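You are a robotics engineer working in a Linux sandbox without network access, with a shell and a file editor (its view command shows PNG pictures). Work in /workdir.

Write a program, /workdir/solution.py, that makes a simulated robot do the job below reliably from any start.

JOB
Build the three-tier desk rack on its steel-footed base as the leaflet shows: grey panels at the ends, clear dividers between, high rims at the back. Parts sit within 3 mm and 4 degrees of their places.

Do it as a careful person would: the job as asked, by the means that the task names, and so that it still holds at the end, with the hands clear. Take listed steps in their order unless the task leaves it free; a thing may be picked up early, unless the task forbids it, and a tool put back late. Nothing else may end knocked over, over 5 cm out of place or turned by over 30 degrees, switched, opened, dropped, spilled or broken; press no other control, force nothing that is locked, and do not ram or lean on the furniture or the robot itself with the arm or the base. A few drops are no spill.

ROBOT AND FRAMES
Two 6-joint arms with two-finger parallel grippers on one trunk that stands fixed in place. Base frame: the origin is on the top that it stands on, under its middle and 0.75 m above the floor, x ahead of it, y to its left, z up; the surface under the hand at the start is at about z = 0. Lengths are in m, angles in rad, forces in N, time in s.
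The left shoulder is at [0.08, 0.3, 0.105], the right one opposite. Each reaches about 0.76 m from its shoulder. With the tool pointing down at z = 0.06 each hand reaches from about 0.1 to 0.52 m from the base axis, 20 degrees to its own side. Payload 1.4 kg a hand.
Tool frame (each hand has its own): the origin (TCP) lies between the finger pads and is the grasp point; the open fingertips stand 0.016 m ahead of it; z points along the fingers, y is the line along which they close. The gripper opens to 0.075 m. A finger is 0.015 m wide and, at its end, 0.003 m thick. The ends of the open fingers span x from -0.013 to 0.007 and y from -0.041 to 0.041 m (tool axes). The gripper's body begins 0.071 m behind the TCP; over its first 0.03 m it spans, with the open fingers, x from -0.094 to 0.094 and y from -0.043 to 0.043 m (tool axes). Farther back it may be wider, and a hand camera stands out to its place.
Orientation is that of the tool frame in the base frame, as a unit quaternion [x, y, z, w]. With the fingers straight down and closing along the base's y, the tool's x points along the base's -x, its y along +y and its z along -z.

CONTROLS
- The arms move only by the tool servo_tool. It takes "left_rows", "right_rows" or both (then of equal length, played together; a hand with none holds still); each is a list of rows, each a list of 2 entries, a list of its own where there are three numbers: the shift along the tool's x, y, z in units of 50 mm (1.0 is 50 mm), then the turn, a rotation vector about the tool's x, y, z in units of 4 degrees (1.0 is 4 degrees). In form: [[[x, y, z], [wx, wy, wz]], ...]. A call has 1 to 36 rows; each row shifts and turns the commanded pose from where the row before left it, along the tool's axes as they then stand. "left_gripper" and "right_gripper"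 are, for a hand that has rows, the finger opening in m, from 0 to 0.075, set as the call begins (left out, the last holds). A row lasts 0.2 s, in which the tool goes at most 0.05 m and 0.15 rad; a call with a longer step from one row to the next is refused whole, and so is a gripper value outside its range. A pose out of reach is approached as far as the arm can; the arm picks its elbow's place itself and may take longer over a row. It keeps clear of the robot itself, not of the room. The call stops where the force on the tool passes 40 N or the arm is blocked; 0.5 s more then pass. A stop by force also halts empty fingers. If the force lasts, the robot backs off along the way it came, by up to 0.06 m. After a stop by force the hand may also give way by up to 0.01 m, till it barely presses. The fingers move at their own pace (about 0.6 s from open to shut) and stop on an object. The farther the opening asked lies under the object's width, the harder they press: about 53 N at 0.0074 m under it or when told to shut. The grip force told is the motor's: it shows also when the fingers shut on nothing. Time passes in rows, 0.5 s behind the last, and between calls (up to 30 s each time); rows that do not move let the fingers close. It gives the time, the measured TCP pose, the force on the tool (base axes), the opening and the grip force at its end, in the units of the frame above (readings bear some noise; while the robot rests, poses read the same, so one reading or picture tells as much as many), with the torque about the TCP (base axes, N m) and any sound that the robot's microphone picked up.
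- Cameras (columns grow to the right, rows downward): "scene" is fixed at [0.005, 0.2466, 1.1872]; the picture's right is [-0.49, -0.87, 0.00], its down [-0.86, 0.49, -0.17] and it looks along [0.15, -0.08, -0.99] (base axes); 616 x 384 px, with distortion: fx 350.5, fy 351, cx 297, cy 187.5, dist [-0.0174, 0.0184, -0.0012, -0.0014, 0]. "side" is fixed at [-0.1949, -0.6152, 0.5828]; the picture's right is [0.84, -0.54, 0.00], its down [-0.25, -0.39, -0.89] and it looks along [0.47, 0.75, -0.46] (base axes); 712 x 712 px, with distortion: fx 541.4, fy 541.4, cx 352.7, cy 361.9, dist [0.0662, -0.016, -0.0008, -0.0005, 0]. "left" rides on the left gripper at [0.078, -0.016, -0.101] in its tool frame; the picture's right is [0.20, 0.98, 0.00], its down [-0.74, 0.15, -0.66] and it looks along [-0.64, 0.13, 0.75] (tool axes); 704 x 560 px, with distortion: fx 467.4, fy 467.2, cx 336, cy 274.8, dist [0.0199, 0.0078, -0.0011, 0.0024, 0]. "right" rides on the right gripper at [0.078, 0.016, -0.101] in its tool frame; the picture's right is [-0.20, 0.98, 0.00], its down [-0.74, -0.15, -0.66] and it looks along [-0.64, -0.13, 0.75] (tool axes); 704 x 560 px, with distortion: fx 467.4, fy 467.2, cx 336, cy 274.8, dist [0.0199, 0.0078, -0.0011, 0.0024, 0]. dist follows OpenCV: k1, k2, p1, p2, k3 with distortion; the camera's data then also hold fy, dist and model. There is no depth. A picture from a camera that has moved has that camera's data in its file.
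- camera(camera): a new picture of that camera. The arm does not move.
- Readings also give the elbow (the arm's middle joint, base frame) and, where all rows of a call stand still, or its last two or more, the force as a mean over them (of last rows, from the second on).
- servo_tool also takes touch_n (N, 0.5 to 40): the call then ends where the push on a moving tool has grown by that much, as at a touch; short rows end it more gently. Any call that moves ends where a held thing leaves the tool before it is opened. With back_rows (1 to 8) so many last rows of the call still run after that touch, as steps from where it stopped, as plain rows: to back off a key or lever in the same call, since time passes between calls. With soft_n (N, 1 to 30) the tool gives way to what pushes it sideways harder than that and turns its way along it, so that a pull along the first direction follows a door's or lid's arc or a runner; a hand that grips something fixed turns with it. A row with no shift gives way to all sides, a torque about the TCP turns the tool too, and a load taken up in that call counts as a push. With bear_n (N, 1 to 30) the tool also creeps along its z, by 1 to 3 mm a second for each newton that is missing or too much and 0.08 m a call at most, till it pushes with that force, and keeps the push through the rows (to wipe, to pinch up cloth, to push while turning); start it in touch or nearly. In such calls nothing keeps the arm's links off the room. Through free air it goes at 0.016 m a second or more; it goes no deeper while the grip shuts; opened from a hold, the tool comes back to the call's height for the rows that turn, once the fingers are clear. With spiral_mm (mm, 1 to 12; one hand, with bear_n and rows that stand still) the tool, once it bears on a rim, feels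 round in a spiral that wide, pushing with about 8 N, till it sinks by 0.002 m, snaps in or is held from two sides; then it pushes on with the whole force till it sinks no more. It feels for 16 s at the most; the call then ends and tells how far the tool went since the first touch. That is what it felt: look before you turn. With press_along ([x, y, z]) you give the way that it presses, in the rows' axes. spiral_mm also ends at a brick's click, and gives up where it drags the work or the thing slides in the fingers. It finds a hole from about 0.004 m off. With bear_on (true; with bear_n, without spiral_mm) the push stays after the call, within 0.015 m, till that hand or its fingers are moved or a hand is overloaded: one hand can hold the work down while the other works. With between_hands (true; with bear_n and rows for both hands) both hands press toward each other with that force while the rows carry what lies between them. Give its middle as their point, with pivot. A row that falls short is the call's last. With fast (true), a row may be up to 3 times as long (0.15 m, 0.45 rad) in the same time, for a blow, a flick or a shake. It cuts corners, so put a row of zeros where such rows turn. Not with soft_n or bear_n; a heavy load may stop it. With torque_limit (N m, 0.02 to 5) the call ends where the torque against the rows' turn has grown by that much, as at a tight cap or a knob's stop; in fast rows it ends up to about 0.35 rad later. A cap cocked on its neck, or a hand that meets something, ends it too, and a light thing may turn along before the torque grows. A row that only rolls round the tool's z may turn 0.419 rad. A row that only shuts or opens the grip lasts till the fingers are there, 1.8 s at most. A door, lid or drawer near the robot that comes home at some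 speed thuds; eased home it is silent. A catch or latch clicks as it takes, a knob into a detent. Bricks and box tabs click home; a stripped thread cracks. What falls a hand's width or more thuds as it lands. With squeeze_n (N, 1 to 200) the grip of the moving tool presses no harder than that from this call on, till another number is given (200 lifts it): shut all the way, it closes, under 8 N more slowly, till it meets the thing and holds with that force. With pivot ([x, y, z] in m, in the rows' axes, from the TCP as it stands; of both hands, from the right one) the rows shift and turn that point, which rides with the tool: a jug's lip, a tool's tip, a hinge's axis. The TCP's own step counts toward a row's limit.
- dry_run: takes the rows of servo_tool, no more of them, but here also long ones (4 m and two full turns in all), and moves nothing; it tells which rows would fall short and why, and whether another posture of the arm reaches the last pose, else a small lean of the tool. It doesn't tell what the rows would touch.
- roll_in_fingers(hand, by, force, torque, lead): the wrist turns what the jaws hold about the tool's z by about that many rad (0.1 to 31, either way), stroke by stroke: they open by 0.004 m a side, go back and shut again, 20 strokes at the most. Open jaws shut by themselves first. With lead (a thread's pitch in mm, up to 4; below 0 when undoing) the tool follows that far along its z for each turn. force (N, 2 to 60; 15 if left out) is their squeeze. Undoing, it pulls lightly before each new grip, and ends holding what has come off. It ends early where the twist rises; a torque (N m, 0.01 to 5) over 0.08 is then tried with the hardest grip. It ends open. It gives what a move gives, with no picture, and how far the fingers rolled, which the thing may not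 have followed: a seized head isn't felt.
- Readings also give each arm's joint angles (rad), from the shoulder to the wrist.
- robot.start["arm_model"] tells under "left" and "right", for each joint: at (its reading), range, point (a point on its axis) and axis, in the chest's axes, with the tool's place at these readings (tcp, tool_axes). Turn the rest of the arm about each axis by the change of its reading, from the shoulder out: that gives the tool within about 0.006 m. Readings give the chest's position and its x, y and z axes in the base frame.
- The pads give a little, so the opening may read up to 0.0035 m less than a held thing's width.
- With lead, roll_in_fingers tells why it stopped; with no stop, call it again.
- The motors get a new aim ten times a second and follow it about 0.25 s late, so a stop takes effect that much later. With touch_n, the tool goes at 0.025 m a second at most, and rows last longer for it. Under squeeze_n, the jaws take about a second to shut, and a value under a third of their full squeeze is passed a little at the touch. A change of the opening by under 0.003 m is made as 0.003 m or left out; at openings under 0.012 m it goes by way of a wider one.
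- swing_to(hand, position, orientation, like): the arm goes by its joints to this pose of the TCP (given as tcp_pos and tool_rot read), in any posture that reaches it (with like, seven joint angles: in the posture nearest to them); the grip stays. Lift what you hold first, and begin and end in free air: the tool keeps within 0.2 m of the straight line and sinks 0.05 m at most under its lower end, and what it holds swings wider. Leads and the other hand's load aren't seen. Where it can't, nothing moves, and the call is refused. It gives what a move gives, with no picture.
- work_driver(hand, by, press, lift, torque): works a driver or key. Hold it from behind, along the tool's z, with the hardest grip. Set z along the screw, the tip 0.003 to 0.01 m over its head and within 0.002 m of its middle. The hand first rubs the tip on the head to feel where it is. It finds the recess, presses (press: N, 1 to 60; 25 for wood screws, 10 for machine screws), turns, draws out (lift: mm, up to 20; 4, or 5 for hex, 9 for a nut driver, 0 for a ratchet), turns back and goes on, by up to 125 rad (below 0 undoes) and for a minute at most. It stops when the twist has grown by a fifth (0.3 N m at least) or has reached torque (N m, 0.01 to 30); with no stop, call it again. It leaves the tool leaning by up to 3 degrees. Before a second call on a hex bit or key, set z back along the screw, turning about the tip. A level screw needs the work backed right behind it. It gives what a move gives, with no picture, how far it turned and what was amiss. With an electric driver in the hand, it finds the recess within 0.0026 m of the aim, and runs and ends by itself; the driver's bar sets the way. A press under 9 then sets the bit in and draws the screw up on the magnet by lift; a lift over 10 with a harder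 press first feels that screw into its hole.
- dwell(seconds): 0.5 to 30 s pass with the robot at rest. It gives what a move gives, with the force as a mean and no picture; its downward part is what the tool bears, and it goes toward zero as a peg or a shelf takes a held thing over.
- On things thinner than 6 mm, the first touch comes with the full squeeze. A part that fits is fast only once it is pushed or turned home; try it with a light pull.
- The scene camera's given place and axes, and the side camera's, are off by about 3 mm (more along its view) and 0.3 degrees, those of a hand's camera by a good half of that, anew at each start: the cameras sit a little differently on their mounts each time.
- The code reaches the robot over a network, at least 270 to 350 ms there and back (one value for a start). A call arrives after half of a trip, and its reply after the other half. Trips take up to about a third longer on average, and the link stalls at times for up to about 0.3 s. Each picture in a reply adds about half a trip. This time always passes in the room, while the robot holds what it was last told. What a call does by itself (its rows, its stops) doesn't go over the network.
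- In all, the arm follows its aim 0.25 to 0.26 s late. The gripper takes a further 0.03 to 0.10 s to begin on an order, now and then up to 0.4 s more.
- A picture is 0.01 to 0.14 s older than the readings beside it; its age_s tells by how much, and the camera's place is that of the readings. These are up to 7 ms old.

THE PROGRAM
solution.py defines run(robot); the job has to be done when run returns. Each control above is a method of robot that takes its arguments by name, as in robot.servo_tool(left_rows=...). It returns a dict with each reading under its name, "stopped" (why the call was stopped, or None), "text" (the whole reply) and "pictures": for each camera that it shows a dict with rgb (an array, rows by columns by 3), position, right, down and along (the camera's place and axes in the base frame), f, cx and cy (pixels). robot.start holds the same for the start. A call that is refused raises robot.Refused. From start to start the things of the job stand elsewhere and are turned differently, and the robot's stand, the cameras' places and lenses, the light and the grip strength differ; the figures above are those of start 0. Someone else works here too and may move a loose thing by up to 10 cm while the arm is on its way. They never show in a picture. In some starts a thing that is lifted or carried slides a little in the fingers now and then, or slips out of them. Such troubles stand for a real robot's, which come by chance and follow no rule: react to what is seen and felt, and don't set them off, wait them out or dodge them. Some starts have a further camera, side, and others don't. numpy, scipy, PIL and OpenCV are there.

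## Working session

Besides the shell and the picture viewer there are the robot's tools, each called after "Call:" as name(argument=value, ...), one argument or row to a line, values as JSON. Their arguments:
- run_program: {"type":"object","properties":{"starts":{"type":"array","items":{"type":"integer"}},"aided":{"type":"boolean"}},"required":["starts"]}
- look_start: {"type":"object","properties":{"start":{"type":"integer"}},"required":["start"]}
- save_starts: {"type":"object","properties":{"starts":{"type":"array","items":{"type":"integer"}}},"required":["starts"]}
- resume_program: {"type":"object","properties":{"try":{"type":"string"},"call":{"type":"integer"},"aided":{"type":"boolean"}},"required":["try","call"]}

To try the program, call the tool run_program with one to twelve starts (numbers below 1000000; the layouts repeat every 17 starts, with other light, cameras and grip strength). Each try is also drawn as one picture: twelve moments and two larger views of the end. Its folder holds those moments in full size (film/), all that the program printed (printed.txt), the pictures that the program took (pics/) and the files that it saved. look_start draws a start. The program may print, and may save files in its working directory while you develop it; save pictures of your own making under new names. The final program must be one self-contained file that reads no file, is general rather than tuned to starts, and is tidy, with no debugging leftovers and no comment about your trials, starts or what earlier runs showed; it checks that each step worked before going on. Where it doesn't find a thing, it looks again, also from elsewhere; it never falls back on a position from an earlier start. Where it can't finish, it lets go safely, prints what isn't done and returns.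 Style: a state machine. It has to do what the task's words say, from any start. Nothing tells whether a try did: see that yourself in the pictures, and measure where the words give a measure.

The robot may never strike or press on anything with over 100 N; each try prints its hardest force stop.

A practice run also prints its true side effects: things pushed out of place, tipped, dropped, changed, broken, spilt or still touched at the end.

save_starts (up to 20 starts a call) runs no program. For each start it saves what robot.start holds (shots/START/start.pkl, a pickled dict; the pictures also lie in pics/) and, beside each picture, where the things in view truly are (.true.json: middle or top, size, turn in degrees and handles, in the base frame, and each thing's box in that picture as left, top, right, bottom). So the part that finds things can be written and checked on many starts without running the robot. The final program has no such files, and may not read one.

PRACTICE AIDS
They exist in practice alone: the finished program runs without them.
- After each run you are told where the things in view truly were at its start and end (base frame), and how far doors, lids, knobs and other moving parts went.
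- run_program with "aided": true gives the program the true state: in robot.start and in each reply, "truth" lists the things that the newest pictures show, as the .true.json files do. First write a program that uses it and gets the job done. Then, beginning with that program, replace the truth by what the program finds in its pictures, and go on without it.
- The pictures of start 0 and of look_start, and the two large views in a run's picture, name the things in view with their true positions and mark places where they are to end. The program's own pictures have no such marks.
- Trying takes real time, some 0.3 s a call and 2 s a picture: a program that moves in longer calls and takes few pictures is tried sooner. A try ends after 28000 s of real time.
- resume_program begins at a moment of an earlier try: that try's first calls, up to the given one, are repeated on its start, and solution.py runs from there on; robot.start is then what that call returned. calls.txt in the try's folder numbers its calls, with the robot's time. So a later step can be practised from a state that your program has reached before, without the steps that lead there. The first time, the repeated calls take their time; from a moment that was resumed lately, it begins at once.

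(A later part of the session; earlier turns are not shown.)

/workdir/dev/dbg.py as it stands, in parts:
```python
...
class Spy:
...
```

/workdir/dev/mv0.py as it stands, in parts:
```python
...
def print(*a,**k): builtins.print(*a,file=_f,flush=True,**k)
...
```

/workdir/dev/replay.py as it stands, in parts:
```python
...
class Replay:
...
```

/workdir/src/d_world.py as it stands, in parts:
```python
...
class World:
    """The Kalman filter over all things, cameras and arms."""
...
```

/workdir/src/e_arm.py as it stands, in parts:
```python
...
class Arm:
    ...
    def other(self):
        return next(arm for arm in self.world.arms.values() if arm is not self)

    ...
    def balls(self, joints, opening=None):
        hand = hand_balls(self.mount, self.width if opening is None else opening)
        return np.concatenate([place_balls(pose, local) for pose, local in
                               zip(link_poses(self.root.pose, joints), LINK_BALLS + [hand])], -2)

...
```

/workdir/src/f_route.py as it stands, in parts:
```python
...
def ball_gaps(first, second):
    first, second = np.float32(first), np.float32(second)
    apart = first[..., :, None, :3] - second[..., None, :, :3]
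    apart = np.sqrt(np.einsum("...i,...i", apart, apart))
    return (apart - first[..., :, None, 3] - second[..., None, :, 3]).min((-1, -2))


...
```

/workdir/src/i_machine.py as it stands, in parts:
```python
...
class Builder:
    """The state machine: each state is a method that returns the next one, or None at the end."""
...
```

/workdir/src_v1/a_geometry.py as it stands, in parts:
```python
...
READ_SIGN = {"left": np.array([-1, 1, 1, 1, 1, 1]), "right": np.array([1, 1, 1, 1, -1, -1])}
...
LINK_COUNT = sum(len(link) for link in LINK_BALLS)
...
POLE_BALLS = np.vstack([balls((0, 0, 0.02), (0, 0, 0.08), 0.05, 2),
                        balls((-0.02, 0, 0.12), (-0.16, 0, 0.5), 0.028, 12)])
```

View /workdir/runs/012_start51/film.png

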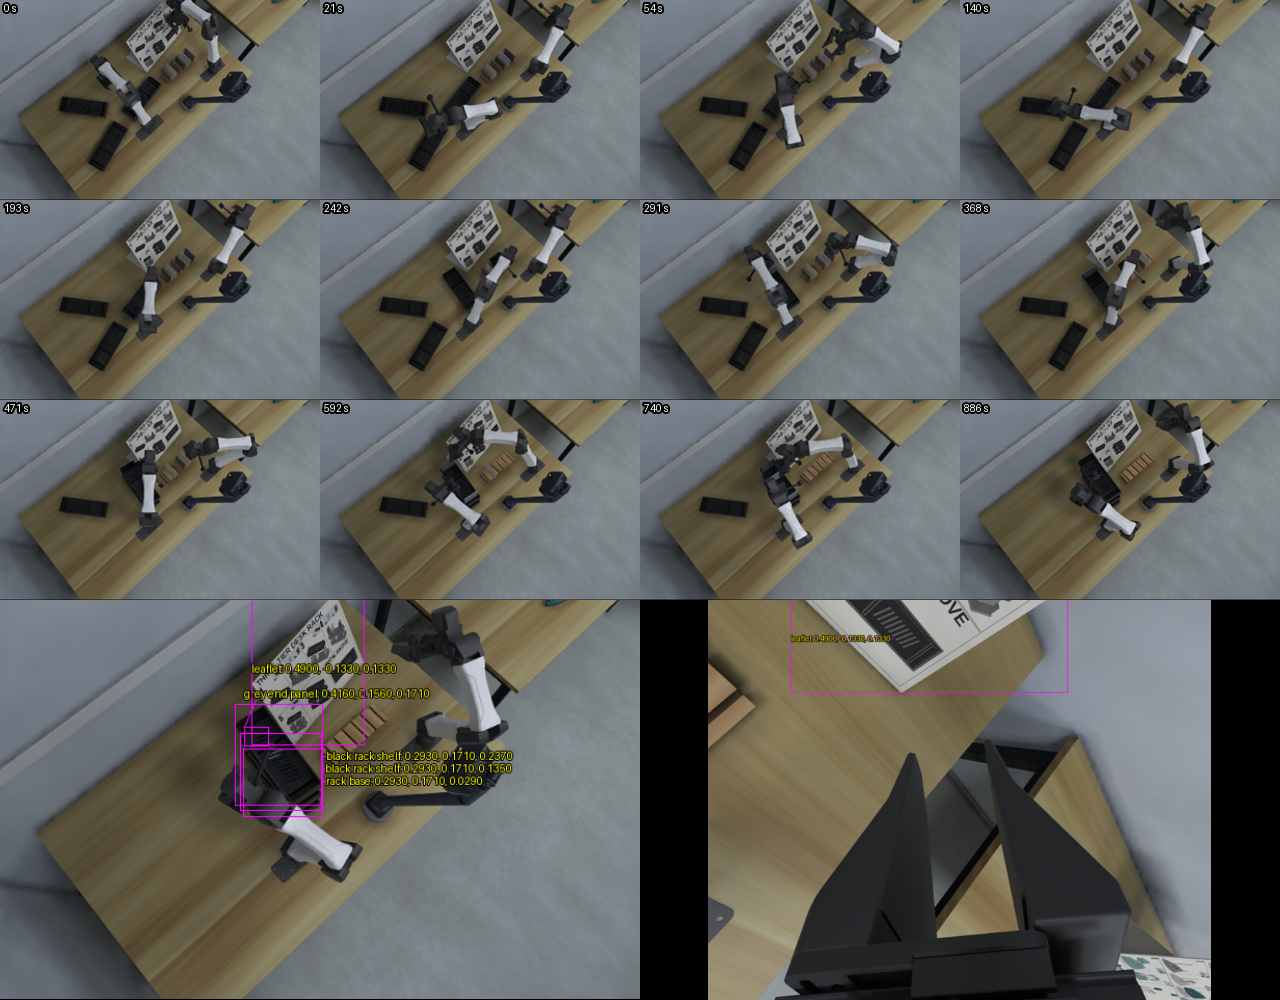

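```bash
cd /workdir; for s in 2 43 51 52 54 55 56 59 63 65; do echo "--- $s"; grep -h "fit.*holder *x7" runs/012_start$s/log.txt | head -30 | awk '{print $1,$3,$7,$9,$10}' | tr '\n' ';' | cut -c1-400; echo; done; ls runs/012_start51/pics | head -50; python - <<'E'
import json,glob
for s in range(17):
    f=sorted(glob.glob(f'/workdir/shots/{s}/pics/*scene*.true.json'))
    t=json.load(open(f[0]))
    ts=t if isinstance(t,list) else t.get('things',t)
    ps=[(x['centre'][1],x['name'][:5]) for x in ts if 'panel' in x['name'] or 'divider' in x['name']]
    print(s,[n for _,n in sorted(ps)])
E
```

```text
--- 2
#12 scene 0.60 19/ 25;#12 side 0.69 50/ 64;#12 scene 0.63 66/ 99;#12 side 0.67 44/ 59;#14 left 0.70 347/ 478;#16 left 0.00 0/ 0;#18 left 0.00 0/ 0;#20 right 0.66 290/ 425;#22 right 0.00 0/ 0;#24 right 0.00 0/ 0;#24 scene 0.60 19/ 26;#24 side 0.69 49/ 67;#24 scene 0.64 66/ 99;#24 side 0.67 44/ 60;#26 left 0.00 0/ 0;#29 left 0.00 0/ 0;#31 left 0.00 0/ 0;#33 left 0.73 793/ 989;#33 left 0.73 794/ 989;

--- 43
#12 scene 0.56 60/ 101;#12 side 0.65 151/ 227;#12 scene 0.65 145/ 217;#12 side 0.68 158/ 227;#14 left 0.00 0/ 0;#16 left 0.00 0/ 0;#18 left 0.00 0/ 0;#20 right 0.68 19/ 23;#22 right 0.81 325/ 392;#24 right 0.80 363/ 426;#24 scene 0.56 60/ 113;#24 side 0.65 151/ 227;#24 scene 0.65 145/ 216;#24 side 0.68 158/ 226;#26 left 0.00 0/ 0;#28 left 0.00 0/ 0;#30 right 0.00 0/ 0;#32 right 0.66 693/ 988;#32 r

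--- 51
#12 scene 0.61 103/ 161;#12 side 0.69 167/ 238;#12 scene 0.59 81/ 131;#12 side 0.68 190/ 272;#14 left 0.67 37/ 50;#16 left 0.00 0/ 0;#18 left 0.00 0/ 0;#20 right 0.63 355/ 547;#22 right 0.68 25/ 31;#24 right 0.00 0/ 0;#24 scene 0.61 102/ 160;#24 side 0.68 167/ 238;#24 scene 0.59 81/ 131;#24 side 0.68 189/ 270;#26 left 0.00 0/ 0;#28 left 0.00 0/ 0;#30 left 0.52 14/ 21;#32 left 0.66 753/1080 d;#32 l

--- 52
#12 scene 0.73 99/ 131;#12 side 0.67 207/ 293;#12 scene 0.70 74/ 100;#12 side 0.63 157/ 241;#14 left 0.00 0/ 0;#16 left 0.00 0/ 0;#18 left 0.00 0/ 0;#20 right 0.51 150/ 234;#22 right 0.77 205/ 265;#24 right 0.00 0/ 0;#24 scene 0.72 98/ 150;#24 side 0.67 206/ 302;#24 scene 0.70 74/ 100;#24 side 0.63 156/ 242;#26 left 0.00 0/ 0;#28 left 0.00 0/ 0;#31 left 0.87 80/ 89;#34 right 0.57 651/1017 d;#34 ri

--- 54
#12 scene 0.61 147/ 235;#12 side 0.56 76/ 131;#12 scene 0.63 145/ 227;#12 side 0.57 95/ 161;#14 left 0.70 215/ 297;#16 left 0.00 0/ 0;#18 left 0.00 0/ 0;#20 right 0.72 405/ 558;#22 right 0.51 18/ 33;#24 right 0.00 0/ 0;#24 scene 0.62 147/ 232;#24 side 0.56 76/ 132;#24 scene 0.62 145/ 226;#24 side 0.57 96/ 161;#26 left 0.00 0/ 0;#28 left 0.00 0/ 0;#30 left 0.00 0/ 0;#32 left 0.71 732/1037 d;#32 lef

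--- 55
#12 scene 0.68 125/ 176;#12 side 0.72 125/ 168;#12 scene 0.64 103/ 154;#12 side 0.71 123/ 168;#14 left 0.00 0/ 0;#16 left 0.00 0/ 0;#18 left 0.00 0/ 0;#20 right 0.66 191/ 281;#22 right 0.84 215/ 263;#24 right 0.00 0/ 0;#24 scene 0.67 124/ 175;#24 side 0.72 124/ 168;#24 scene 0.64 103/ 154;#24 side 0.71 123/ 169;#26 left 0.00 0/ 0;#28 left 0.00 0/ 0;#30 left 0.00 0/ 0;#32 left 0.77 682/ 954;#32 lef

--- 56
#12 scene 0.64 147/ 223;#12 side 0.52 71/ 133;#12 scene 0.64 70/ 103;#12 side 0.55 146/ 254;#14 left 0.00 0/ 0;#16 left 0.00 0/ 0;#18 left 0.00 0/ 0;#20 right 0.74 213/ 282;#22 right 0.82 344/ 438;#24 right 0.00 0/ 0;#24 scene 0.64 147/ 224;#24 side 0.52 72/ 134;#24 scene 0.64 70/ 103;#24 side 0.55 146/ 255;#26 left 0.00 0/ 0;#28 left 0.00 0/ 0;#30 right 0.81 73/ 87;#32 right 0.72 632/ 847;#32 rig

--- 59
#12 scene 0.64 156/ 240;#12 side 0.72 178/ 240;#12 scene 0.62 129/ 201;#12 side 0.73 191/ 258;#14 left 0.00 0/ 0;#16 left 0.00 0/ 0;#18 left 0.00 0/ 0;#20 right 0.63 308/ 465;#22 right 0.74 132/ 159;#24 right 0.00 0/ 0;#24 scene 0.59 156/ 241;#24 side 0.72 177/ 239;#24 scene 0.62 127/ 200;#24 side 0.72 190/ 256;#26 left 0.00 0/ 0;#28 left 0.00 0/ 0;#30 left 0.00 0/ 5;#32 left 0.74 787/1046 d;#32 l

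--- 63
#12 scene 0.75 85/ 108;#12 side 0.64 309/ 472;#12 scene 0.75 84/ 108;#12 side 0.66 316/ 473;#14 left 0.00 0/ 0;#16 left 0.00 0/ 0;#18 left 0.00 0/ 0;#20 right 0.76 251/ 321;#22 right 0.83 322/ 405;#24 right 0.00 0/ 0;#24 scene 0.75 84/ 107;#24 side 0.64 308/ 472;#24 scene 0.74 83/ 107;#24 side 0.65 314/ 472;#26 left 0.00 0/ 0;#28 left 0.00 0/ 0;#30 left 0.73 167/ 212;#33 right 0.67 679/1003 d;#33 

--- 65
#44 scene 0.69 111/ 157;#44 side 0.64 264/ 404;#44 scene 0.69 111/ 155;#44 side 0.64 265/ 404;#46 left 0.00 0/ 0;#48 right 0.00 0/ 0;#50 left 0.00 0/ 0;#52 right 0.62 782/1035 d;#52 right 0.70 784/1035 d;#54 right 0.00 0/ 0;#56 right 0.00 0/ 0;#60 right 0.00 0/ 0;#62 right 0.00 0/ 0;#68 right 0.00 0/ 0;#70 right 0.70 355/ 489;#70 right 0.71 355/ 489;#72 right 0.69 405/ 578;#72 right 0.69 405/ 578;

000_left.json
000_left.png
000_right.json
000_right.png
000_scene.json
000_scene.png
000_side.json
000_side.png
010_scene.json
010_scene.png
011_side.json
011_side.png
016_scene.json
016_scene.png
017_side.json
017_side.png
020_left.json
020_left.png
023_left.json
023_left.png
026_left.json
026_left.png
028_right.json
028_right.png
031_right.json
031_right.png
033_right.json
033_right.png
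036_left.json
036_left.png
039_left.json
039_left.png
042_left.json
042_left.png
045_left.json
045_left.png
047_left.json
047_left.png
050_left.json
050_left.png
052_left.json
052_left.png
058_left.json
058_left.png
061_left.json
061_left.png
068_left.json
068_left.png
070_left.json
070_left.png
0 ['grey ', 'clear', 'grey ', 'grey ', 'clear', 'grey ']
1 ['grey ', 'clear', 'grey ', 'grey ', 'clear', 'grey ']
2 ['grey ', 'clear', 'grey ', 'grey ', 'clear', 'grey ']
3 ['grey ', 'clear', 'grey ', 'grey ', 'clear', 'grey ']
4 ['grey ', 'clear', 'grey ', 'grey ', 'clear', 'grey ']
5 ['grey ', 'clear', 'grey ', 'grey ', 'clear', 'grey ']
6 ['grey ', 'clear', 'grey ', 'grey ', 'clear', 'grey ']
7 ['grey ', 'clear', 'grey ', 'grey ', 'clear', 'grey ']
8 ['grey ', 'clear', 'grey ', 'grey ', 'clear', 'grey ']
9 ['grey ', 'clear', 'grey ', 'grey ', 'clear', 'grey ']
10 ['grey ', 'clear', 'grey ', 'grey ', 'clear', 'grey ']
11 ['grey ', 'clear', 'grey ', 'grey ', 'clear', 'grey ']
12 ['grey ', 'clear', 'grey ', 'grey ', 'clear', 'grey ']
13 ['grey ', 'clear', 'grey ', 'grey ', 'clear', 'grey ']
14 ['grey ', 'clear', 'grey ', 'grey ', 'clear', 'grey ']
15 ['grey ', 'clear', 'grey ', 'grey ', 'clear', 'grey ']
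16 ['grey ', 'clear', 'grey ', 'grey ', 'clear', 'grey ']
```

```bash
cd /workdir; cat dev/mont.py; cat dev/replay.py; python dev/mont.py view/m.png 3 0.75 0 runs/012_start51/ov/032_left.jpg runs/012_start43/ov/032_right.jpg runs/012_start52/ov/034_right.jpg runs/012_start54/ov/032_left.jpg runs/012_start59/ov/032_left.jpg runs/012_start63/ov/033_right.jpg
```

```text
import sys
from PIL import Image, ImageDraw
# usage: mont.py out cols scale rot files...
out=sys.argv[1]; cols=int(sys.argv[2]); sc=float(sys.argv[3]); rot=int(sys.argv[4]); fs=sys.argv[5:]
ims=[]
for f in fs:
    i=Image.open(f).convert('RGB')
    if rot: i=i.rotate(rot,expand=True)
    i=i.resize((int(i.width*sc),int(i.height*sc)),Image.LANCZOS)
    ImageDraw.Draw(i).text((4,4),'/'.join(f.split('/')[-3:]),fill=(255,255,0)); ims.append(i)
w=max(i.width for i in ims);h=max(i.height for i in ims)
W=Image.new('RGB',(w*cols,h*((len(ims)+cols-1)//cols)))
for j,i in enumerate(ims): W.paste(i,((j%cols)*w,(j//cols)*h))
W.save(out)
# feeds a recorded try back to the current solution.py
import pickle,sys,os,json,glob
os.chdir('/workdir/dev')
exec(open('/workdir/solution.py').read())
class Replay:
    Refused=type('Refused',(Exception,),{})
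    def __init__(s,d):
        d=os.path.abspath(d);s.start,s.rec=pickle.load(open(d+'/rec.pkl','rb'));s.i=0
        s.files=[f for f in sorted(glob.glob(d+'/pics/*.png')) if '/000_' not in f];s.k=0
    def __getattr__(s,name):
        def call(**k):
            if s.i>=len(s.rec): raise SystemExit('recording over')
            n,kk,r=s.rec[s.i];s.i+=1
            assert n==name,(s.i,n,name)
            r=dict(r)
            if r.get('pictures'):
                P={}
                for c,d in r['pictures'].items():
                    rgb=cv2.imread(s.files[s.k])[:,:,::-1];s.k+=1;assert int(rgb.sum())==d['rgb'];P[c]=dict(d,rgb=rgb)
                r['pictures']=P
            return r
        return call
def alltruth(R):
    th={}
    for r in [R.start]+[x[2] for x in R.rec]:
        for t in r.get('truth') or []: th[(t['name'],tuple(t['centre']))]=t
    return list(th.values())
```

View /workdir/view/m.png

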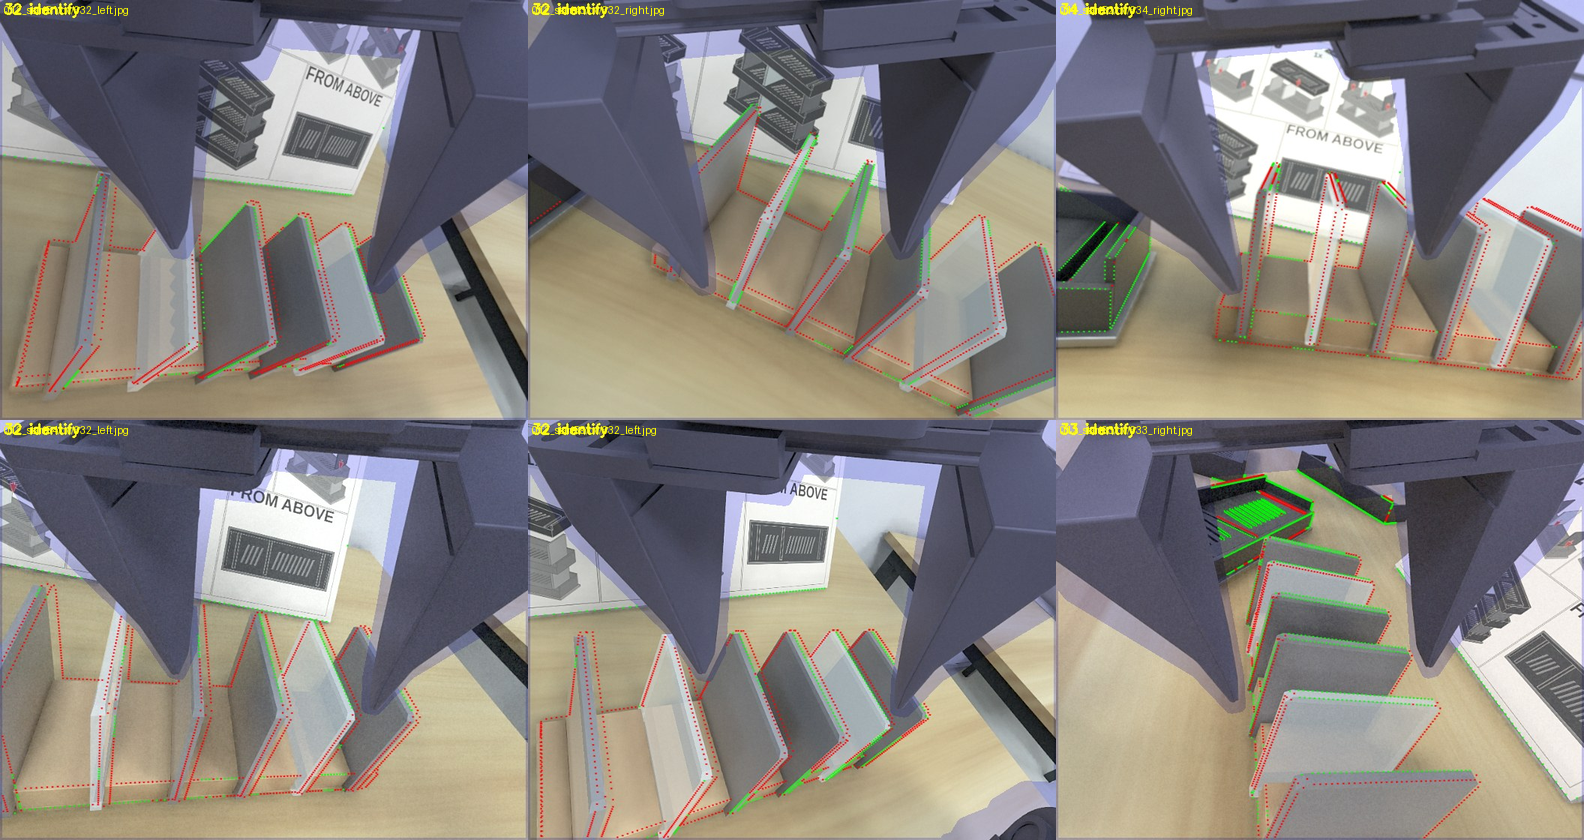

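```bash
cd /workdir; for s in 7 61; do echo "--- $s"; ls runs/012_start$s; tail -n 8 runs/012_start$s/log.txt | cut -c1-220; tail -n 5 runs/012_start$s/calls.txt | cut -c1-200; done; for s in 52 55 59 54; do echo "--- $s"; grep -B3 -A1 "out of reach" runs/012_start$s/log.txt | head -14 | cut -c1-420; done
```

```text
--- 7
calls.txt
film
film.png
log.txt
ov
pics
printed.txt
solution.py
   #24 fit side  shelf      x1 score 0.69 sup   29/  37 d [ -1.6  -1.1  -2.6 | -0.04 -0.15  0.01] 0.0s
   #24 fit scene shelf      x1 score 0.45 sup   13/  23 d [  0.0  -0.3  -0.3 | -0.00 -0.00  0.02] 0.0s
   #24 fit side  shelf      x1 score 0.65 sup   26/  35 d [ -0.8  -0.7  -1.4 | -0.03 -0.07 -0.08] 0.0s
   chart holder 10 views 0.38 [ 0.506 -0.094] -9
   #24 fit scene holder     x7 score 0.28 sup   46/ 160 d [  2.9  -7.6  -1.9 |  0.05  0.15  0.56] 3.0s
   #24 fit side  holder     x7 score 0.25 sup   65/ 255 d [-17.9  24.0  -3.9 |  0.02  0.31  6.87] 1.9s
   #24 fit scene holder     x7 score 0.40 sup   34/ 110 d [-30.5  36.6  -5.1 |  0.01  0.08  4.57] 1.5s
   #24 fit side  holder     x7 score 0.22 sup   59/ 233 d [ 44.7  22.2   8.0 | -0.16 -0.28  6.86] 1.8s
20 66.7 s camera
21 70.8 s servo_tool
22 71.2 s camera
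23 76.6 s servo_tool
24 77.1 s camera
--- 61
calls.txt
film
film.png
log.txt
ov
pics
printed.txt
solution.py
   #19 t66 r n2 at [ 0.2008 -0.1239  0.3305] miss [ -0.3   0.6  -1.8 | -0.09  0.11  0.11] dq [ 5 -2  8 -4 -2 -2] F [1.1, -2.1, -2.7] w 0.0750
   #20 fit right shelf      x11 score 0.55 sup  749/1292 d [-23.2  23.5 -64.9 |  5.30  3.79 -0.76] 15.0s
   #20 fit right shelf      x1 score 0.79 sup  368/ 457 d [  3.1  -5.4  -3.3 |  1.16 -0.79 -0.16] 3.5s
   #20 fit right shelf      x1 score 0.75 sup  105/ 123 d [ -1.6  -0.8  -0.4 | -0.03 -0.15  0.22] 1.3s
   #20 fit right shelf      x1 score 0.72 sup  487/ 647 d [ -1.2  -0.9   1.0 | -0.05 -0.36  0.05] 0.4s
   #20 fit right holder     x7 score 0.00 sup    0/   0 d [ -0.0   0.0  -0.0 |  0.00 -0.00 -0.00] 0.1s
   #20 fit right leaflet    x1 score 0.86 sup   73/  81 d [  1.2   1.8   3.9 |  0.15 -0.10 -0.11] 0.1s
   #21 t75 r n11 at [ 0.2765 -0.3015  0.3338] miss [  2.2  -0.9   1.2 |  0.56 -0.05 -0.56] dq [ -1   7  -5  -2   1 -13] F [0.9, 1.5, 1.9] w 0.0750
18 64.4 s camera
19 66.3 s servo_tool
20 66.6 s camera
21 75.0 s servo_tool
22 75.3 s camera
--- 52
   #58 fit right grey panel x1 score 0.71 sup  121/ 166 d [ -0.0  -0.0  -0.0 | -0.08 -0.09  0.05] 0.1s
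   #58 fit right grey panel x1 score 0.71 sup  121/ 166 d [ -0.1  -0.4   0.1 | -0.27 -0.09  0.03] 0.1s
   -> rel [-13.9  -0.3 -38.3 | -0.05 -0.35  0.31] doubt [0.7 1.2 1.2] true ([0.243, -0.291, 0.055], -90.0, 0, 'est', [0.245, -0.287, 0.055])
   #59 servo_tool | right hand out of reach, approached as far as the arm can: row 5 (row 5: the arm would meet the robot's body; short by 0.006 m and 0.0 rad)
!! TROUBLE the right arm stopped: out of reach
== recover  #59 t256 real 1174
--
   #69 fit right grey panel x1 score 0.70 sup  121/ 168 d [ -0.0  -0.0  -0.6 |  0.05 -0.07 -0.05] 0.1s
   #69 fit right grey panel x1 score 0.71 sup  121/ 168 d [ -0.1  -0.1  -0.5 |  0.02 -0.07 -0.06] 0.2s
   -> rel [-13.0   0.6 -38.9 | -0.16  0.13 -0.30] doubt [0.7 1.9 1.6] true ([0.243, -0.291, 0.055], -90.0, 0, 'est', [0.243, -0.287, 0.056])
   #70 servo_tool | right hand out of reach, approached as far as the arm can: row 5 (row 5: the arm would meet the robot's body; short by 0.006 m and 0.0 rad)
!! TROUBLE the right arm stopped: out of reach
== recover  #70 t284 real 1215
--
--- 55
   #106 fit right grey panel x1 score 0.70 sup  118/ 166 d [ -0.1  -0.0  -0.1 |  0.01  0.06  0.03] 0.1s
   #106 fit right grey panel x1 score 0.70 sup  118/ 166 d [ -0.1  -0.1  -0.4 | -0.16  0.15  0.01] 0.1s
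   -> rel [-14.0   0.0 -39.8 | -0.05  0.00  0.00] doubt [0.7 1.3 1.4] true ([0.243, -0.291, 0.055], -90.0, 0, 'est', [0.238, -0.294, 0.055])
   #107 servo_tool | right hand out of reach, approached as far as the arm can: row 5 (row 5: the arm would meet the robot's body; short by 0.006 m and 0.0 rad)
!! TROUBLE the right arm stopped: out of reach
== recover  #107 t374 real 1380
--
   #118 fit right grey panel x1 score 0.70 sup  120/ 169 d [ -0.0   0.4  -0.8 |  0.15 -0.06  0.07] 0.1s
   #118 fit right grey panel x1 score 0.70 sup  119/ 169 d [ -0.0   0.4  -1.1 |  0.05 -0.01  0.07] 0.1s
   -> rel [-13.3   0.5 -37.7 | -0.39  0.41 -0.21] doubt [0.7 2.  1.7] true ([0.243, -0.291, 0.055], -90.0, 0, 'est', [0.237, -0.294, 0.055])
   #119 servo_tool | right hand out of reach, approached as far as the arm can: row 4 (row 4: the arm would meet the robot's body; short by 0.004 m and 0.0 rad)
!! TROUBLE the right arm stopped: out of reach
== recover  #119 t410 real 1422
--
--- 59
   #139 fit right grey panel x1 score 0.72 sup   70/  92 d [ -0.1  -0.2   0.1 |  0.02  0.10  0.08] 0.0s
   #139 fit right grey panel x1 score 0.73 sup   71/  92 d [ -0.2  -0.4  -0.0 | -0.24  0.19  0.12] 0.1s
   -> off [ -0.4  -0.8  11.1 |  0.06 -0.12  0.02] doubt [0.6 1.4 1.9] in hand [  0.2   0.1  -0.9 | -0.02  0.32 -0.14] true ([0.5, -0.4, 9.6], 'yaw', 0.0, 'tilt', 0)
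   #140 servo_tool | right hand out of reach, approached as far as the arm can: row 6 (row 6: the arm would meet the robot's body; short by 0.003 m and 0.0 rad)
!! TROUBLE the right arm stopped: out of reach
== recover  #140 t457 real 1552
--
   #197 fit right grey panel x1 score 0.53 sup   53/  94 d [  0.1  -0.1  -0.0 | -0.08 -0.04 -0.00] 0.0s
   #197 fit right grey panel x1 score 0.53 sup   53/  94 d [  0.1  -0.3  -0.1 | -0.27 -0.03 -0.02] 0.1s
   -> off [ -0.0   0.6  47.1 |  0.01  0.52 -0.30] doubt [0.7 1.9 2.3] in hand [ -1.5  -0.1   0.2 | -0.14 -0.61 -0.14] true ([0.2, 0.5, 46.6], 'yaw', 0.0, 'tilt', 1)
   #198 servo_tool | right hand out of reach, approached as far as the arm can: row 3 (row 3: the arm would meet the robot's body; short by 0.005 m and 0.0 rad)
!! TROUBLE the right arm stopped: out of reach
== recover  #198 t613 real 1774
--
--- 54
!! TROUBLE the shelf is not where it should be
== recover  #192 t567 real 1675
== survey  #192 t567 real 1675
   #193 servo_tool | left hand out of reach, approached as far as the arm can: row 5 (row 5: the arm would meet the other arm; short by 0.004 m and 0.017 rad) the left forearm leant on something, up to 7 N
!! TROUBLE the left arm stopped: out of reach
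== recover  #193 t572 real 1678
== survey  #193 t572 real 1678
   #194 swing_to | the left forearm leant on something, up to 7 N
   #195 servo_tool | left hand out of reach, approached as far as the arm can: row 2 (row 2: the arm would meet the other arm; short by 0.014 m and 0.07 rad) the left forearm leant on something, up to 7 N
!! TROUBLE the left arm stopped: out of reach
== recover  #195 t574 real 1681
== survey  #195 t574 real 1681
   #196 swing_to | the left forearm leant on something, up to 7 N
   #197 servo_tool | left hand out of reach, approached as far as the arm can: row 2 (row 2: the arm would meet the other arm; short by 0.014 m and 0.07 rad) the left forearm leant on something, up to 8 N
```

```bash
free -m; cat /sys/fs/cgroup/memory.max /sys/fs/cgroup/memory.peak /sys/fs/cgroup/memory.events 2>&1; dmesg 2>/dev/null | tail -5; nproc; cd /workdir; cat > dev/t33.py <<'E'
exec(open('/workdir/dev/replay.py').read())
import resource
def rss(): return resource.getrusage(resource.RUSAGE_SELF).ru_maxrss//1024
R=Replay('/workdir/runs/012_start'+sys.argv[1])
B=Builder(Spy(R))
s=B.begin
import builtins
for i in range(int(sys.argv[2])):
    n=s.__name__; s=s(); print('RSS',n,rss())
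E
export OMP_NUM_THREADS=1 OPENBLAS_NUM_THREADS=1; python dev/t33.py 51 8 2>&1 | grep -a "RSS\|Error"
```

```text
               total        used        free      shared  buff/cache   available
Mem:            3984         355        3484          13         368        3629
Swap:              0           0           0
cat: /sys/fs/cgroup/memory.max: No such file or directory
cat: /sys/fs/cgroup/memory.peak: No such file or directory
cat: /sys/fs/cgroup/memory.events: No such file or directory
2
RSS begin 129
RSS survey 490
RSS identify 490
RSS choose 490
RSS approach 490
RSS grasp 490
RSS carry 490
RSS set_down 490
```

```bash
cd /workdir; cat > dev/t34.py <<'E'
exec(open('/workdir/dev/replay.py').read())
for st in (52,55,59,54):
    R=Replay('/workdir/runs/012_start%d'%st)
    W=World(R)
    for i,(n,k,r) in enumerate(R.rec):
        if 'would meet' in r['text']:
            side='left' if 'left_rows' in k else 'right'
            arm=W.arms[side]
            def q_of(side): return (np.array(r[side+'_joint angles'])[[0,1,3,4,5,6]]-[0,0,0,0,np.pi/2,0])*READ_SIGN[side]
            q=q_of(side)
            S=arm.balls(q,r[side+'_width'])
            trunk,hand=S[:8],S[LINK_COUNT-6:]
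            D=norm(hand[:,None,:3]-trunk[None,:,:3],axis=-1)-hand[:,None,3]-trunk[None,:,3]
            a,b=np.unravel_index(D.argmin(),D.shape)
            O=arm.other.balls(q_of(arm.other.side),0.03)
            D2=norm(S[:,None,:3]-O[None,:,:3],axis=-1)-S[:,None,3]-O[None,:,3]
            print(st,i+1,side,q.round(2),r[side+'_tcp_pos'],'gap %.3f'%D.min(),'hand ball',a-6,hand[a].round(3),'trunk',b,'pole %.3f'%ball_gaps(S[3:],POLE_BALLS),'other %.3f'%D2.min(),np.unravel_index(D2.argmin(),D2.shape), 'arm' if 'other arm' in r['text'] else 'body')
E
python dev/t34.py; grep -n "#### move" runs/012_start{52,55,59}/log.txt | cut -c1-170 | uniq -f3; sed -n '/== align  #18/,$p' runs/012_start54/log.txt | grep -v " fit " | cut -c1-250 | head -40
```

```text
52 59 right [ 0.05 -0.51  2.35  1.   -0.    0.02] [0.2323, -0.2931, 0.0868] gap 0.012 hand ball 50 [ 0.121 -0.282  0.164  0.017] trunk 2 pole 0.224 other 0.433 (np.int64(7), np.int64(8)) body
52 70 right [ 0.06 -0.51  2.34  1.02 -0.01  0.02] [0.2302, -0.2916, 0.0869] gap 0.013 hand ball 50 [ 0.12  -0.282  0.166  0.017] trunk 2 pole 0.224 other 0.093 (np.int64(67), np.int64(40)) body
52 83 right [ 0.06 -0.5   2.35  1.02 -0.01  0.01] [0.2295, -0.2918, 0.0849] gap 0.012 hand ball 50 [ 0.12  -0.281  0.165  0.017] trunk 2 pole 0.225 other 0.465 (np.int64(13), np.int64(70)) body
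52 97 right [ 0.06 -0.5   2.35  1.01 -0.01  0.01] [0.2306, -0.2922, 0.0851] gap 0.012 hand ball 50 [ 0.12  -0.281  0.164  0.017] trunk 2 pole 0.225 other 0.466 (np.int64(13), np.int64(70)) body
55 107 right [ 0.06 -0.55  2.35  1.01 -0.   -0.01] [0.2301, -0.2892, 0.0896] gap 0.011 hand ball 50 [ 0.117 -0.279  0.165  0.017] trunk 2 pole 0.224 other 0.475 (np.int64(13), np.int64(70)) body
55 119 right [ 0.06 -0.53  2.36  1.   -0.   -0.01] [0.2295, -0.2887, 0.0863] gap 0.010 hand ball 50 [ 0.118 -0.278  0.163  0.017] trunk 2 pole 0.224 other 0.474 (np.int64(13), np.int64(70)) body
55 131 right [ 0.07 -0.55  2.36  1.   -0.   -0.02] [0.2297, -0.2883, 0.0876] gap 0.010 hand ball 50 [ 0.117 -0.277  0.163  0.017] trunk 2 pole 0.224 other 0.317 (np.int64(66), np.int64(39)) body
55 143 right [ 0.07 -0.54  2.37  0.99 -0.   -0.02] [0.2309, -0.2877, 0.0856] gap 0.009 hand ball 50 [ 0.118 -0.277  0.161  0.017] trunk 2 pole 0.224 other 0.317 (np.int64(66), np.int64(39)) body
59 140 right [ 1.58  0.36  1.45  0.9  -0.15 -0.36] [0.0659, 0.1277, 0.1158] gap 0.205 hand ball 50 [0.007 0.02  0.176 0.017] trunk 5 pole 0.005 other 0.067 (np.int64(69), np.int64(5)) body
59 198 right [ 1.73 -0.2   1.88  0.39 -0.46 -0.3 ] [0.0574, 0.1025, 0.2495] gap 0.218 hand ball -6 [ 0.018 -0.042  0.395  0.038] trunk 6 pole 0.006 other 0.132 (np.int64(21), np.int64(5)) body
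59 206 right [ 1.74 -0.19  1.84  0.43 -0.48 -0.3 ] [0.0577, 0.1033, 0.2581] gap 0.218 hand ball -6 [ 0.016 -0.039  0.403  0.038] trunk 7 pole 0.006 other 0.119 (np.int64(49), np.int64(31)) body
59 222 right [ 1.72 -0.21  1.95  0.33 -0.48 -0.29] [0.0633, 0.102, 0.2369] gap 0.215 hand ball -6 [ 0.02  -0.042  0.38   0.038] trunk 6 pole 0.002 other 0.113 (np.int64(52), np.int64(31)) body
59 233 right [ 1.74 -0.2   1.89  0.38 -0.47 -0.29] [0.0572, 0.1032, 0.2476] gap 0.218 hand ball -6 [ 0.016 -0.041  0.392  0.038] trunk 6 pole 0.004 other 0.118 (np.int64(52), np.int64(31)) body
54 193 left [ 1.09 -0.62  1.66  1.37 -0.18  1.67] [0.2203, 0.4479, 0.329] gap 0.180 hand ball 49 [0.105 0.423 0.353 0.015] trunk 5 pole 0.126 other 0.051 (np.int64(10), np.int64(15)) arm
54 195 left [ 1.09 -0.62  1.66  1.37 -0.18  1.67] [0.2205, 0.4473, 0.3289] gap 0.179 hand ball 49 [0.105 0.423 0.353 0.015] trunk 5 pole 0.126 other 0.052 (np.int64(10), np.int64(15)) arm
54 197 left [ 1.09 -0.62  1.66  1.37 -0.18  1.67] [0.2203, 0.4474, 0.3289] gap 0.180 hand ball 49 [0.105 0.423 0.353 0.015] trunk 5 pole 0.126 other 0.052 (np.int64(10), np.int64(15)) arm
runs/012_start52/log.txt:207:#### move base by right lean 20 grip [0.    0.049 0.046] q 0.19 to [0.243 0.062 0.008] 146 on None
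runs/012_start52/log.txt:260:#### move grey panel by right lean 20 grip [-0.    -0.012  0.026] q 0.28 to [ 0.345 -0.008  0.069] -33 on base
runs/012_start52/log.txt:315:#### move grey panel by right lean 20 grip [-0.    -0.012  0.026] q 0.18 to [ 0.345 -0.008  0.069] -33 on base
runs/012_start52/log.txt:372:#### move grey panel by right lean 20 grip [-0.    -0.012  0.026] q 0.15 to [ 0.345 -0.008  0.069] -34 on base
runs/012_start52/log.txt:443:#### move grey panel by right lean 20 grip [-0.    -0.012  0.026] q 0.18 to [ 0.345 -0.008  0.069] -34 on base
runs/012_start52/log.txt:499:#### move grey panel by right lean 20 grip [-0.    -0.012  0.026] q 0.25 to [0.137 0.129 0.069] -34 on base
runs/012_start55/log.txt:295:#### move base by left lean 0 grip [0.    0.049 0.046] q 0.30 to [0.217 0.06  0.008] -41 on None
runs/012_start55/log.txt:342:#### move grey panel by right lean 10 grip [-0.    -0.006  0.026] q 0.19 to [ 0.314 -0.024  0.069] -41 on base
runs/012_start55/log.txt:436:#### move grey panel by right lean 20 grip [-0.    -0.012  0.026] q 0.24 to [0.126 0.139 0.069] -41 on base
runs/012_start55/log.txt:493:#### move grey panel by right lean 20 grip [-0.    -0.012  0.026] q 0.25 to [0.126 0.139 0.069] -41 on base
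runs/012_start55/log.txt:608:#### move grey panel by right lean 20 grip [-0.    -0.012  0.026] q 0.24 to [0.125 0.139 0.069] -41 on base
runs/012_start59/log.txt:205:#### move base by left lean 0 grip [0.    0.049 0.046] q 0.23 to [0.205 0.07  0.008] -21 on None
runs/012_start59/log.txt:257:#### move grey panel by right lean 10 grip [-0.    -0.006  0.026] q 0.21 to [0.32  0.021 0.069] -22 on base
runs/012_start59/log.txt:351:#### move clear divider by right lean 20 grip [-0.    -0.012  0.026] q 0.28 to [0.17  0.08  0.069] -22 on base
runs/012_start59/log.txt:570:#### move grey panel by right lean 20 grip [-0.    -0.012  0.026] q 0.28 to [0.088 0.113 0.07 ] -22 on base
runs/012_start59/log.txt:733:#### move shelf by left lean 30 grip [0.    0.049 0.046] q 0.28 to [0.204 0.067 0.11 ] -22 on base
runs/012_start59/log.txt:838:#### move grey panel by right lean 60 grip [-0.    -0.029  0.026] q 0.26 to [0.088 0.114 0.171] -22 on shelf
```

```bash
cd /workdir; grep -v " fit " runs/012_start54/log.txt | sed -n '/#### move grey panel.*on shelf/,$p' | cut -c1-250 | head -60; ls runs/012_start54/film
```

```text
#### move grey panel by right lean 60 grip [-0.    -0.029  0.026] q 0.26 to [0.405 0.11  0.171] -39 on shelf
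== approach  #154 t462 real 1524
   #155 t470 r n17 at [ 0.2663 -0.1006  0.149 ] miss [ -0.7   0.7  -1.5 |  0.23  0.26  0.22] dq [ 0 -1  5 -5  7  0] F [0.8, 0.1, 2.1] w 0.0281
   -> rel [-59.1   0.4 -35.6 | -0.40  0.24  0.10] doubt [0.9 1.2 0.9] true ([0.293, -0.097, 0.055], -90.0, 0, 'est', [0.297, -0.101, 0.055])
   #157 t474 r n4 at [ 0.2666 -0.1014  0.1221] miss [ -0.7  -0.2   0.4 | -0.42  0.06  0.12] dq [ 3  2 -5  9 -2  1] F [0.1, 0.7, 2.3] w 0.0281
   -> rel [-35.9  -0.7 -22.0 |  0.08  0.20 -0.51] doubt [0.6 1.1 0.9] true ([0.293, -0.097, 0.055], -90.0, 0, 'est', [0.297, -0.101, 0.055])
   #159 t478 r n6 at [ 0.2672 -0.0996  0.0817] miss [ -0.2   1.7   1.2 |  0.76 -0.20 -0.23] dq [  3  -1  -2  -1  -3 -12] F [-0.5, -0.6, 1.9] w 0.0281
   #160 t480 r n2 at [ 0.2672 -0.1004  0.0801] miss [  0.4   0.7  -0.4 |  0.27 -0.04 -0.32] dq [ 0  5 -2 -1 -2 -9] F [-0.3, -1.3, 1.4] w 0.0281
== grasp  #160 t480 real 1541
   #162 t486 r n13 at [ 0.2665 -0.1023  0.1471] miss [ -0.8  -1.5  -2.9 | -0.60  0.20  0.02] dq [ 1  2  7  2 -1  0] F [0.2, -0.4, -4.1] w 0.0050
== carry  #162 t486 real 1548
   -> off [ 47.5 -234.5 -50.6 | -0.25 -0.42 -51.61] doubt [0.9 2.1 2.5] in hand [ -0.4  -0.0   0.2 | -0.06 -0.02 -0.08] true ([44.7, -235.9, -50.4], 'yaw', -52.0, 'tilt', 1)
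   #164 t493 l n11 at [0.2786 0.2902 0.3386] miss [  0.8   0.7   1.7 |  0.48 -0.45 -0.22] dq [ 3  1 -3 -6  0 -9] F [0.7, -2.4, -3.2] w 0.0277
   route right corners 4 gaps [34. 32.] goal [0.86 0.26 1.29 0.56 0.04 0.  ] 1.2s
   #165 t498 r n21 at [0.3872 0.0884 0.2645] miss [  0.4   1.4  -2.6 | -0.65  0.20 -0.03] dq [  3  12 -13  12  -5   2] F [-3.8, -4.0, -4.5] w 0.0050
== align  #165 t498 real 1565
   -> off [ -0.7   1.4  67.9 | -0.49 -0.24 -0.05] doubt [2.8 2.4 4. ] in hand [ -0.5  -0.1   0.4 | -0.02 -0.17 -0.07] true ([-1.2, -0.2, 68.6], 'yaw', -1.0, 'tilt', 1)
   viewpoint left ['shelf', 'grey panel'] cost 0.68 [-0.3  -0.3   1.59  1.24 -0.19  1.41] 0.4s
   #167 t503 l n8 at [0.3092 0.1446 0.2935] miss [  3.3   0.1   0.1 | -0.08 -0.37  0.58] dq [  0   2   2 -12   6   8] F [-1.3, 1.7, -2.9] w 0.0277
   -> off [ -0.6   1.2  69.3 | -0.81 -0.17 -0.21] doubt [0.8 0.9 1. ] in hand [ -0.8  -0.0   0.1 | -0.02  0.12 -0.02] true ([-1.0, 1.2, 68.6], 'yaw', -1.0, 'tilt', 1)
   #169 t508 r n6 at [0.3871 0.0868 0.2163] miss [  0.4   0.0  -1.9 | -0.04 -0.19  0.02] dq [  0   0   9 -10  -1   3] F [2.9, 4.9, 2.7] w 0.0050
   -> off [ -0.5  -0.3  20.9 | -0.07 -0.24 -0.21] doubt [0.6 1.2 1.8] in hand [ -0.9  -0.1   0.4 | -0.00  0.05 -0.05] true ([-0.4, 2.6, 19.6], 'yaw', 0.0, 'tilt', 0)
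   -> off [ -0.4   0.0  20.7 | -0.07 -0.39 -0.18] doubt [0.6 0.7 0.9] in hand [ -0.9  -0.1   0.5 |  0.02  0.06 -0.10] true ([0.2, 1.8, 19.6], 'yaw', 0.0, 'tilt', 0)
== seat  #171 t508 real 1594
   #172 t515 r n5 at [0.3864 0.0861 0.208 ] miss [ -0.4  -0.4   2.0 |  0.07 -0.10  0.04] dq [ 0 -3 -2  4  0  1] F [3.0, 5.2, 1.5] w 0.0050
   #173 t518 r n7 at [0.3871 0.0866 0.1963] miss [  0.5   0.7   4.9 |  0.40 -0.34  0.04] dq [ 0 -3 -9  3  1  0] F [2.8, 3.2, 3.6] w 0.0050
   -> off [ -0.6  -0.2   0.8 |  0.32 -0.42 -0.04] doubt [0.6 1.5 1.6] in hand [ -0.8  -0.1   0.6 |  0.02 -0.08 -0.10] true ([-0.6, -1.0, -0.4], 'yaw', 0.0, 'tilt', 1)
== release  #174 t518 real 1607
   #177 t526 r n13 at [0.3854 0.085  0.2654] miss [ -0.8  -1.3  -1.7 | -0.15  0.05  0.21] dq [-1 -6 12 -4  4  3] F [-4.0, -3.9, -4.2] w 0.0281
== check  #177 t526 real 1617
   -> off [ -0.5   0.1   0.6 |  0.06 -0.34  0.06] doubt [1.2 1.6 1.1] in hand  true ([-0.6, -1.0, -0.4], 'yaw', 0.0, 'tilt', 0)
   viewpoint left ['grey panel'] cost 1.90 [-0.37 -0.23  1.51  1.29 -0.28 -0.61] 0.3s
   viewpoint right ['grey panel'] cost 2.39 [0.86 0.24 1.32 0.54 0.05 0.01] 0.4s
   #179 t533 l n10 at [0.3062 0.1801 0.2724] miss [ -0.3  -0.3  -0.5 | -0.07  0.03 -0.15] dq [ 0 -1  3 -1 -3 -2] F [-1.7, 0.1, -3.2] w 0.0277
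   -> off [ -0.6   1.1   0.8 | -0.01 -0.04  0.10] doubt [1.  0.7 0.7] in hand  true ([-0.6, -1.0, -0.4], 'yaw', 0.0, 'tilt', 0)
== choose  #180 t533 real 1630
#### move grey panel by right lean 60 grip [-0.    -0.029  0.026] q 0.27 to [0.211 0.265 0.172] -39 on shelf
== approach  #180 t533 real 1630
   #181 t539 r n10 at [ 0.2682 -0.1446  0.1496] miss [  1.3   0.6  -0.9 |  0.02  0.08  0.18] dq [ -6   2   4 -12   7  10] F [1.9, 2.1, 1.9] w 0.0281
   -> rel [-60.6   0.9 -34.3 | -0.20  0.15  0.09] doubt [1.  1.2 0.8] true ([0.293, -0.141, 0.055], -90.0, 0, 'est', [0.296, -0.145, 0.055])
   #183 t542 r n4 at [ 0.2662 -0.1427  0.1235] miss [ -0.8   2.5   1.9 |  0.67 -0.48  0.24] dq [10 -5  0 -6 -5 -5] F [0.0, -0.7, 2.2] w 0.0281
   -> rel [-36.9   2.0 -22.6 | -0.56 -0.43  0.62] doubt [0.6 1.  0.8] true ([0.293, -0.141, 0.055], -90.0, 0, 'est', [0.296, -0.145, 0.055])
   #185 t546 r n6 at [ 0.2661 -0.1453  0.0808] miss [ -0.6  -0.3   0.2 |  0.36 -0.07 -0.22] dq [ 2 -4  2  4 -2 -9] F [0.1, -0.8, 1.9] w 0.0281
== grasp  #185 t546 real 1644
   #187 t552 r n13 at [ 0.2635 -0.1487  0.1438] miss [ -2.5  -3.2  -6.4 | -0.95  0.72  0.15] dq [ 2 -2 17  7  3 -1] F [-0.4, -0.9, -3.3] w 0.0050
== carry  #187 t552 real 1651
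   -> off [322.2 -273.1 -52.6 | -1.32 -0.53 -51.69] doubt [0.9 2.  2.2] in hand [ -0.7   0.0   0.9 |  0.06  0.19 -0.04] true ([320.1, -274.8, -54.4], 'yaw', -52.0, 'tilt', 1)
   #189 t560 l n13 at [0.2618 0.3794 0.3369] miss [ -1.9   1.6   0.4 |  0.51  0.37  0.33] dq [ 6  1 -7  6  8 -8] F [1.8, -0.1, 3.0] w 0.0277
   route right corners 3 gaps [42. 32.] goal [ 1.43  0.59  0.78  0.8  -0.44 -0.31] 0.1s
   #190 t567 r n27 at [0.1922 0.2398 0.2616] miss [ -0.1  -1.0  -5.7 | -1.07 -0.07  0.02] dq [ 1  3  7  6 -2  3] F [0.3, -5.0, -3.7] w 0.0050
== align  #190 t567 real 1668
   -> off [ -0.6  -1.2  65.2 | -0.75 -0.61  0.23] doubt [1.2 2.4 2.5] in hand [ -0.7   0.0   0.9 |  0.06  0.19 -0.04] true ([-1.2, -1.7, 60.6], 'yaw', 0.0, 'tilt', 4)
!! TROUBLE the grey panel is not where it was
== recover  #191 t567 real 1670
   viewpoint left ['shelf'] cost 6.72 [ 0.71 -0.6   1.64  1.36 -0.19  1.69] 0.1s
   viewpoint left ['shelf'] cost inf None 0.1s
!! TROUBLE the shelf is not where it should be
== recover  #192 t567 real 1675
== survey  #192 t567 real 1675
   #193 servo_tool | left hand out of reach, approached as far as the arm can: row 5 (row 5: the arm would meet the other arm; short by 0.004 m and 0.017 rad) the left forearm leant on something, up to 7 N
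00_0s.png
01_21s.png
02_34s.png
03_73s.png
04_129s.png
05_170s.png
06_203s.png
07_256s.png
08_321s.png
09_404s.png
10_475s.png
11_577s.png
```

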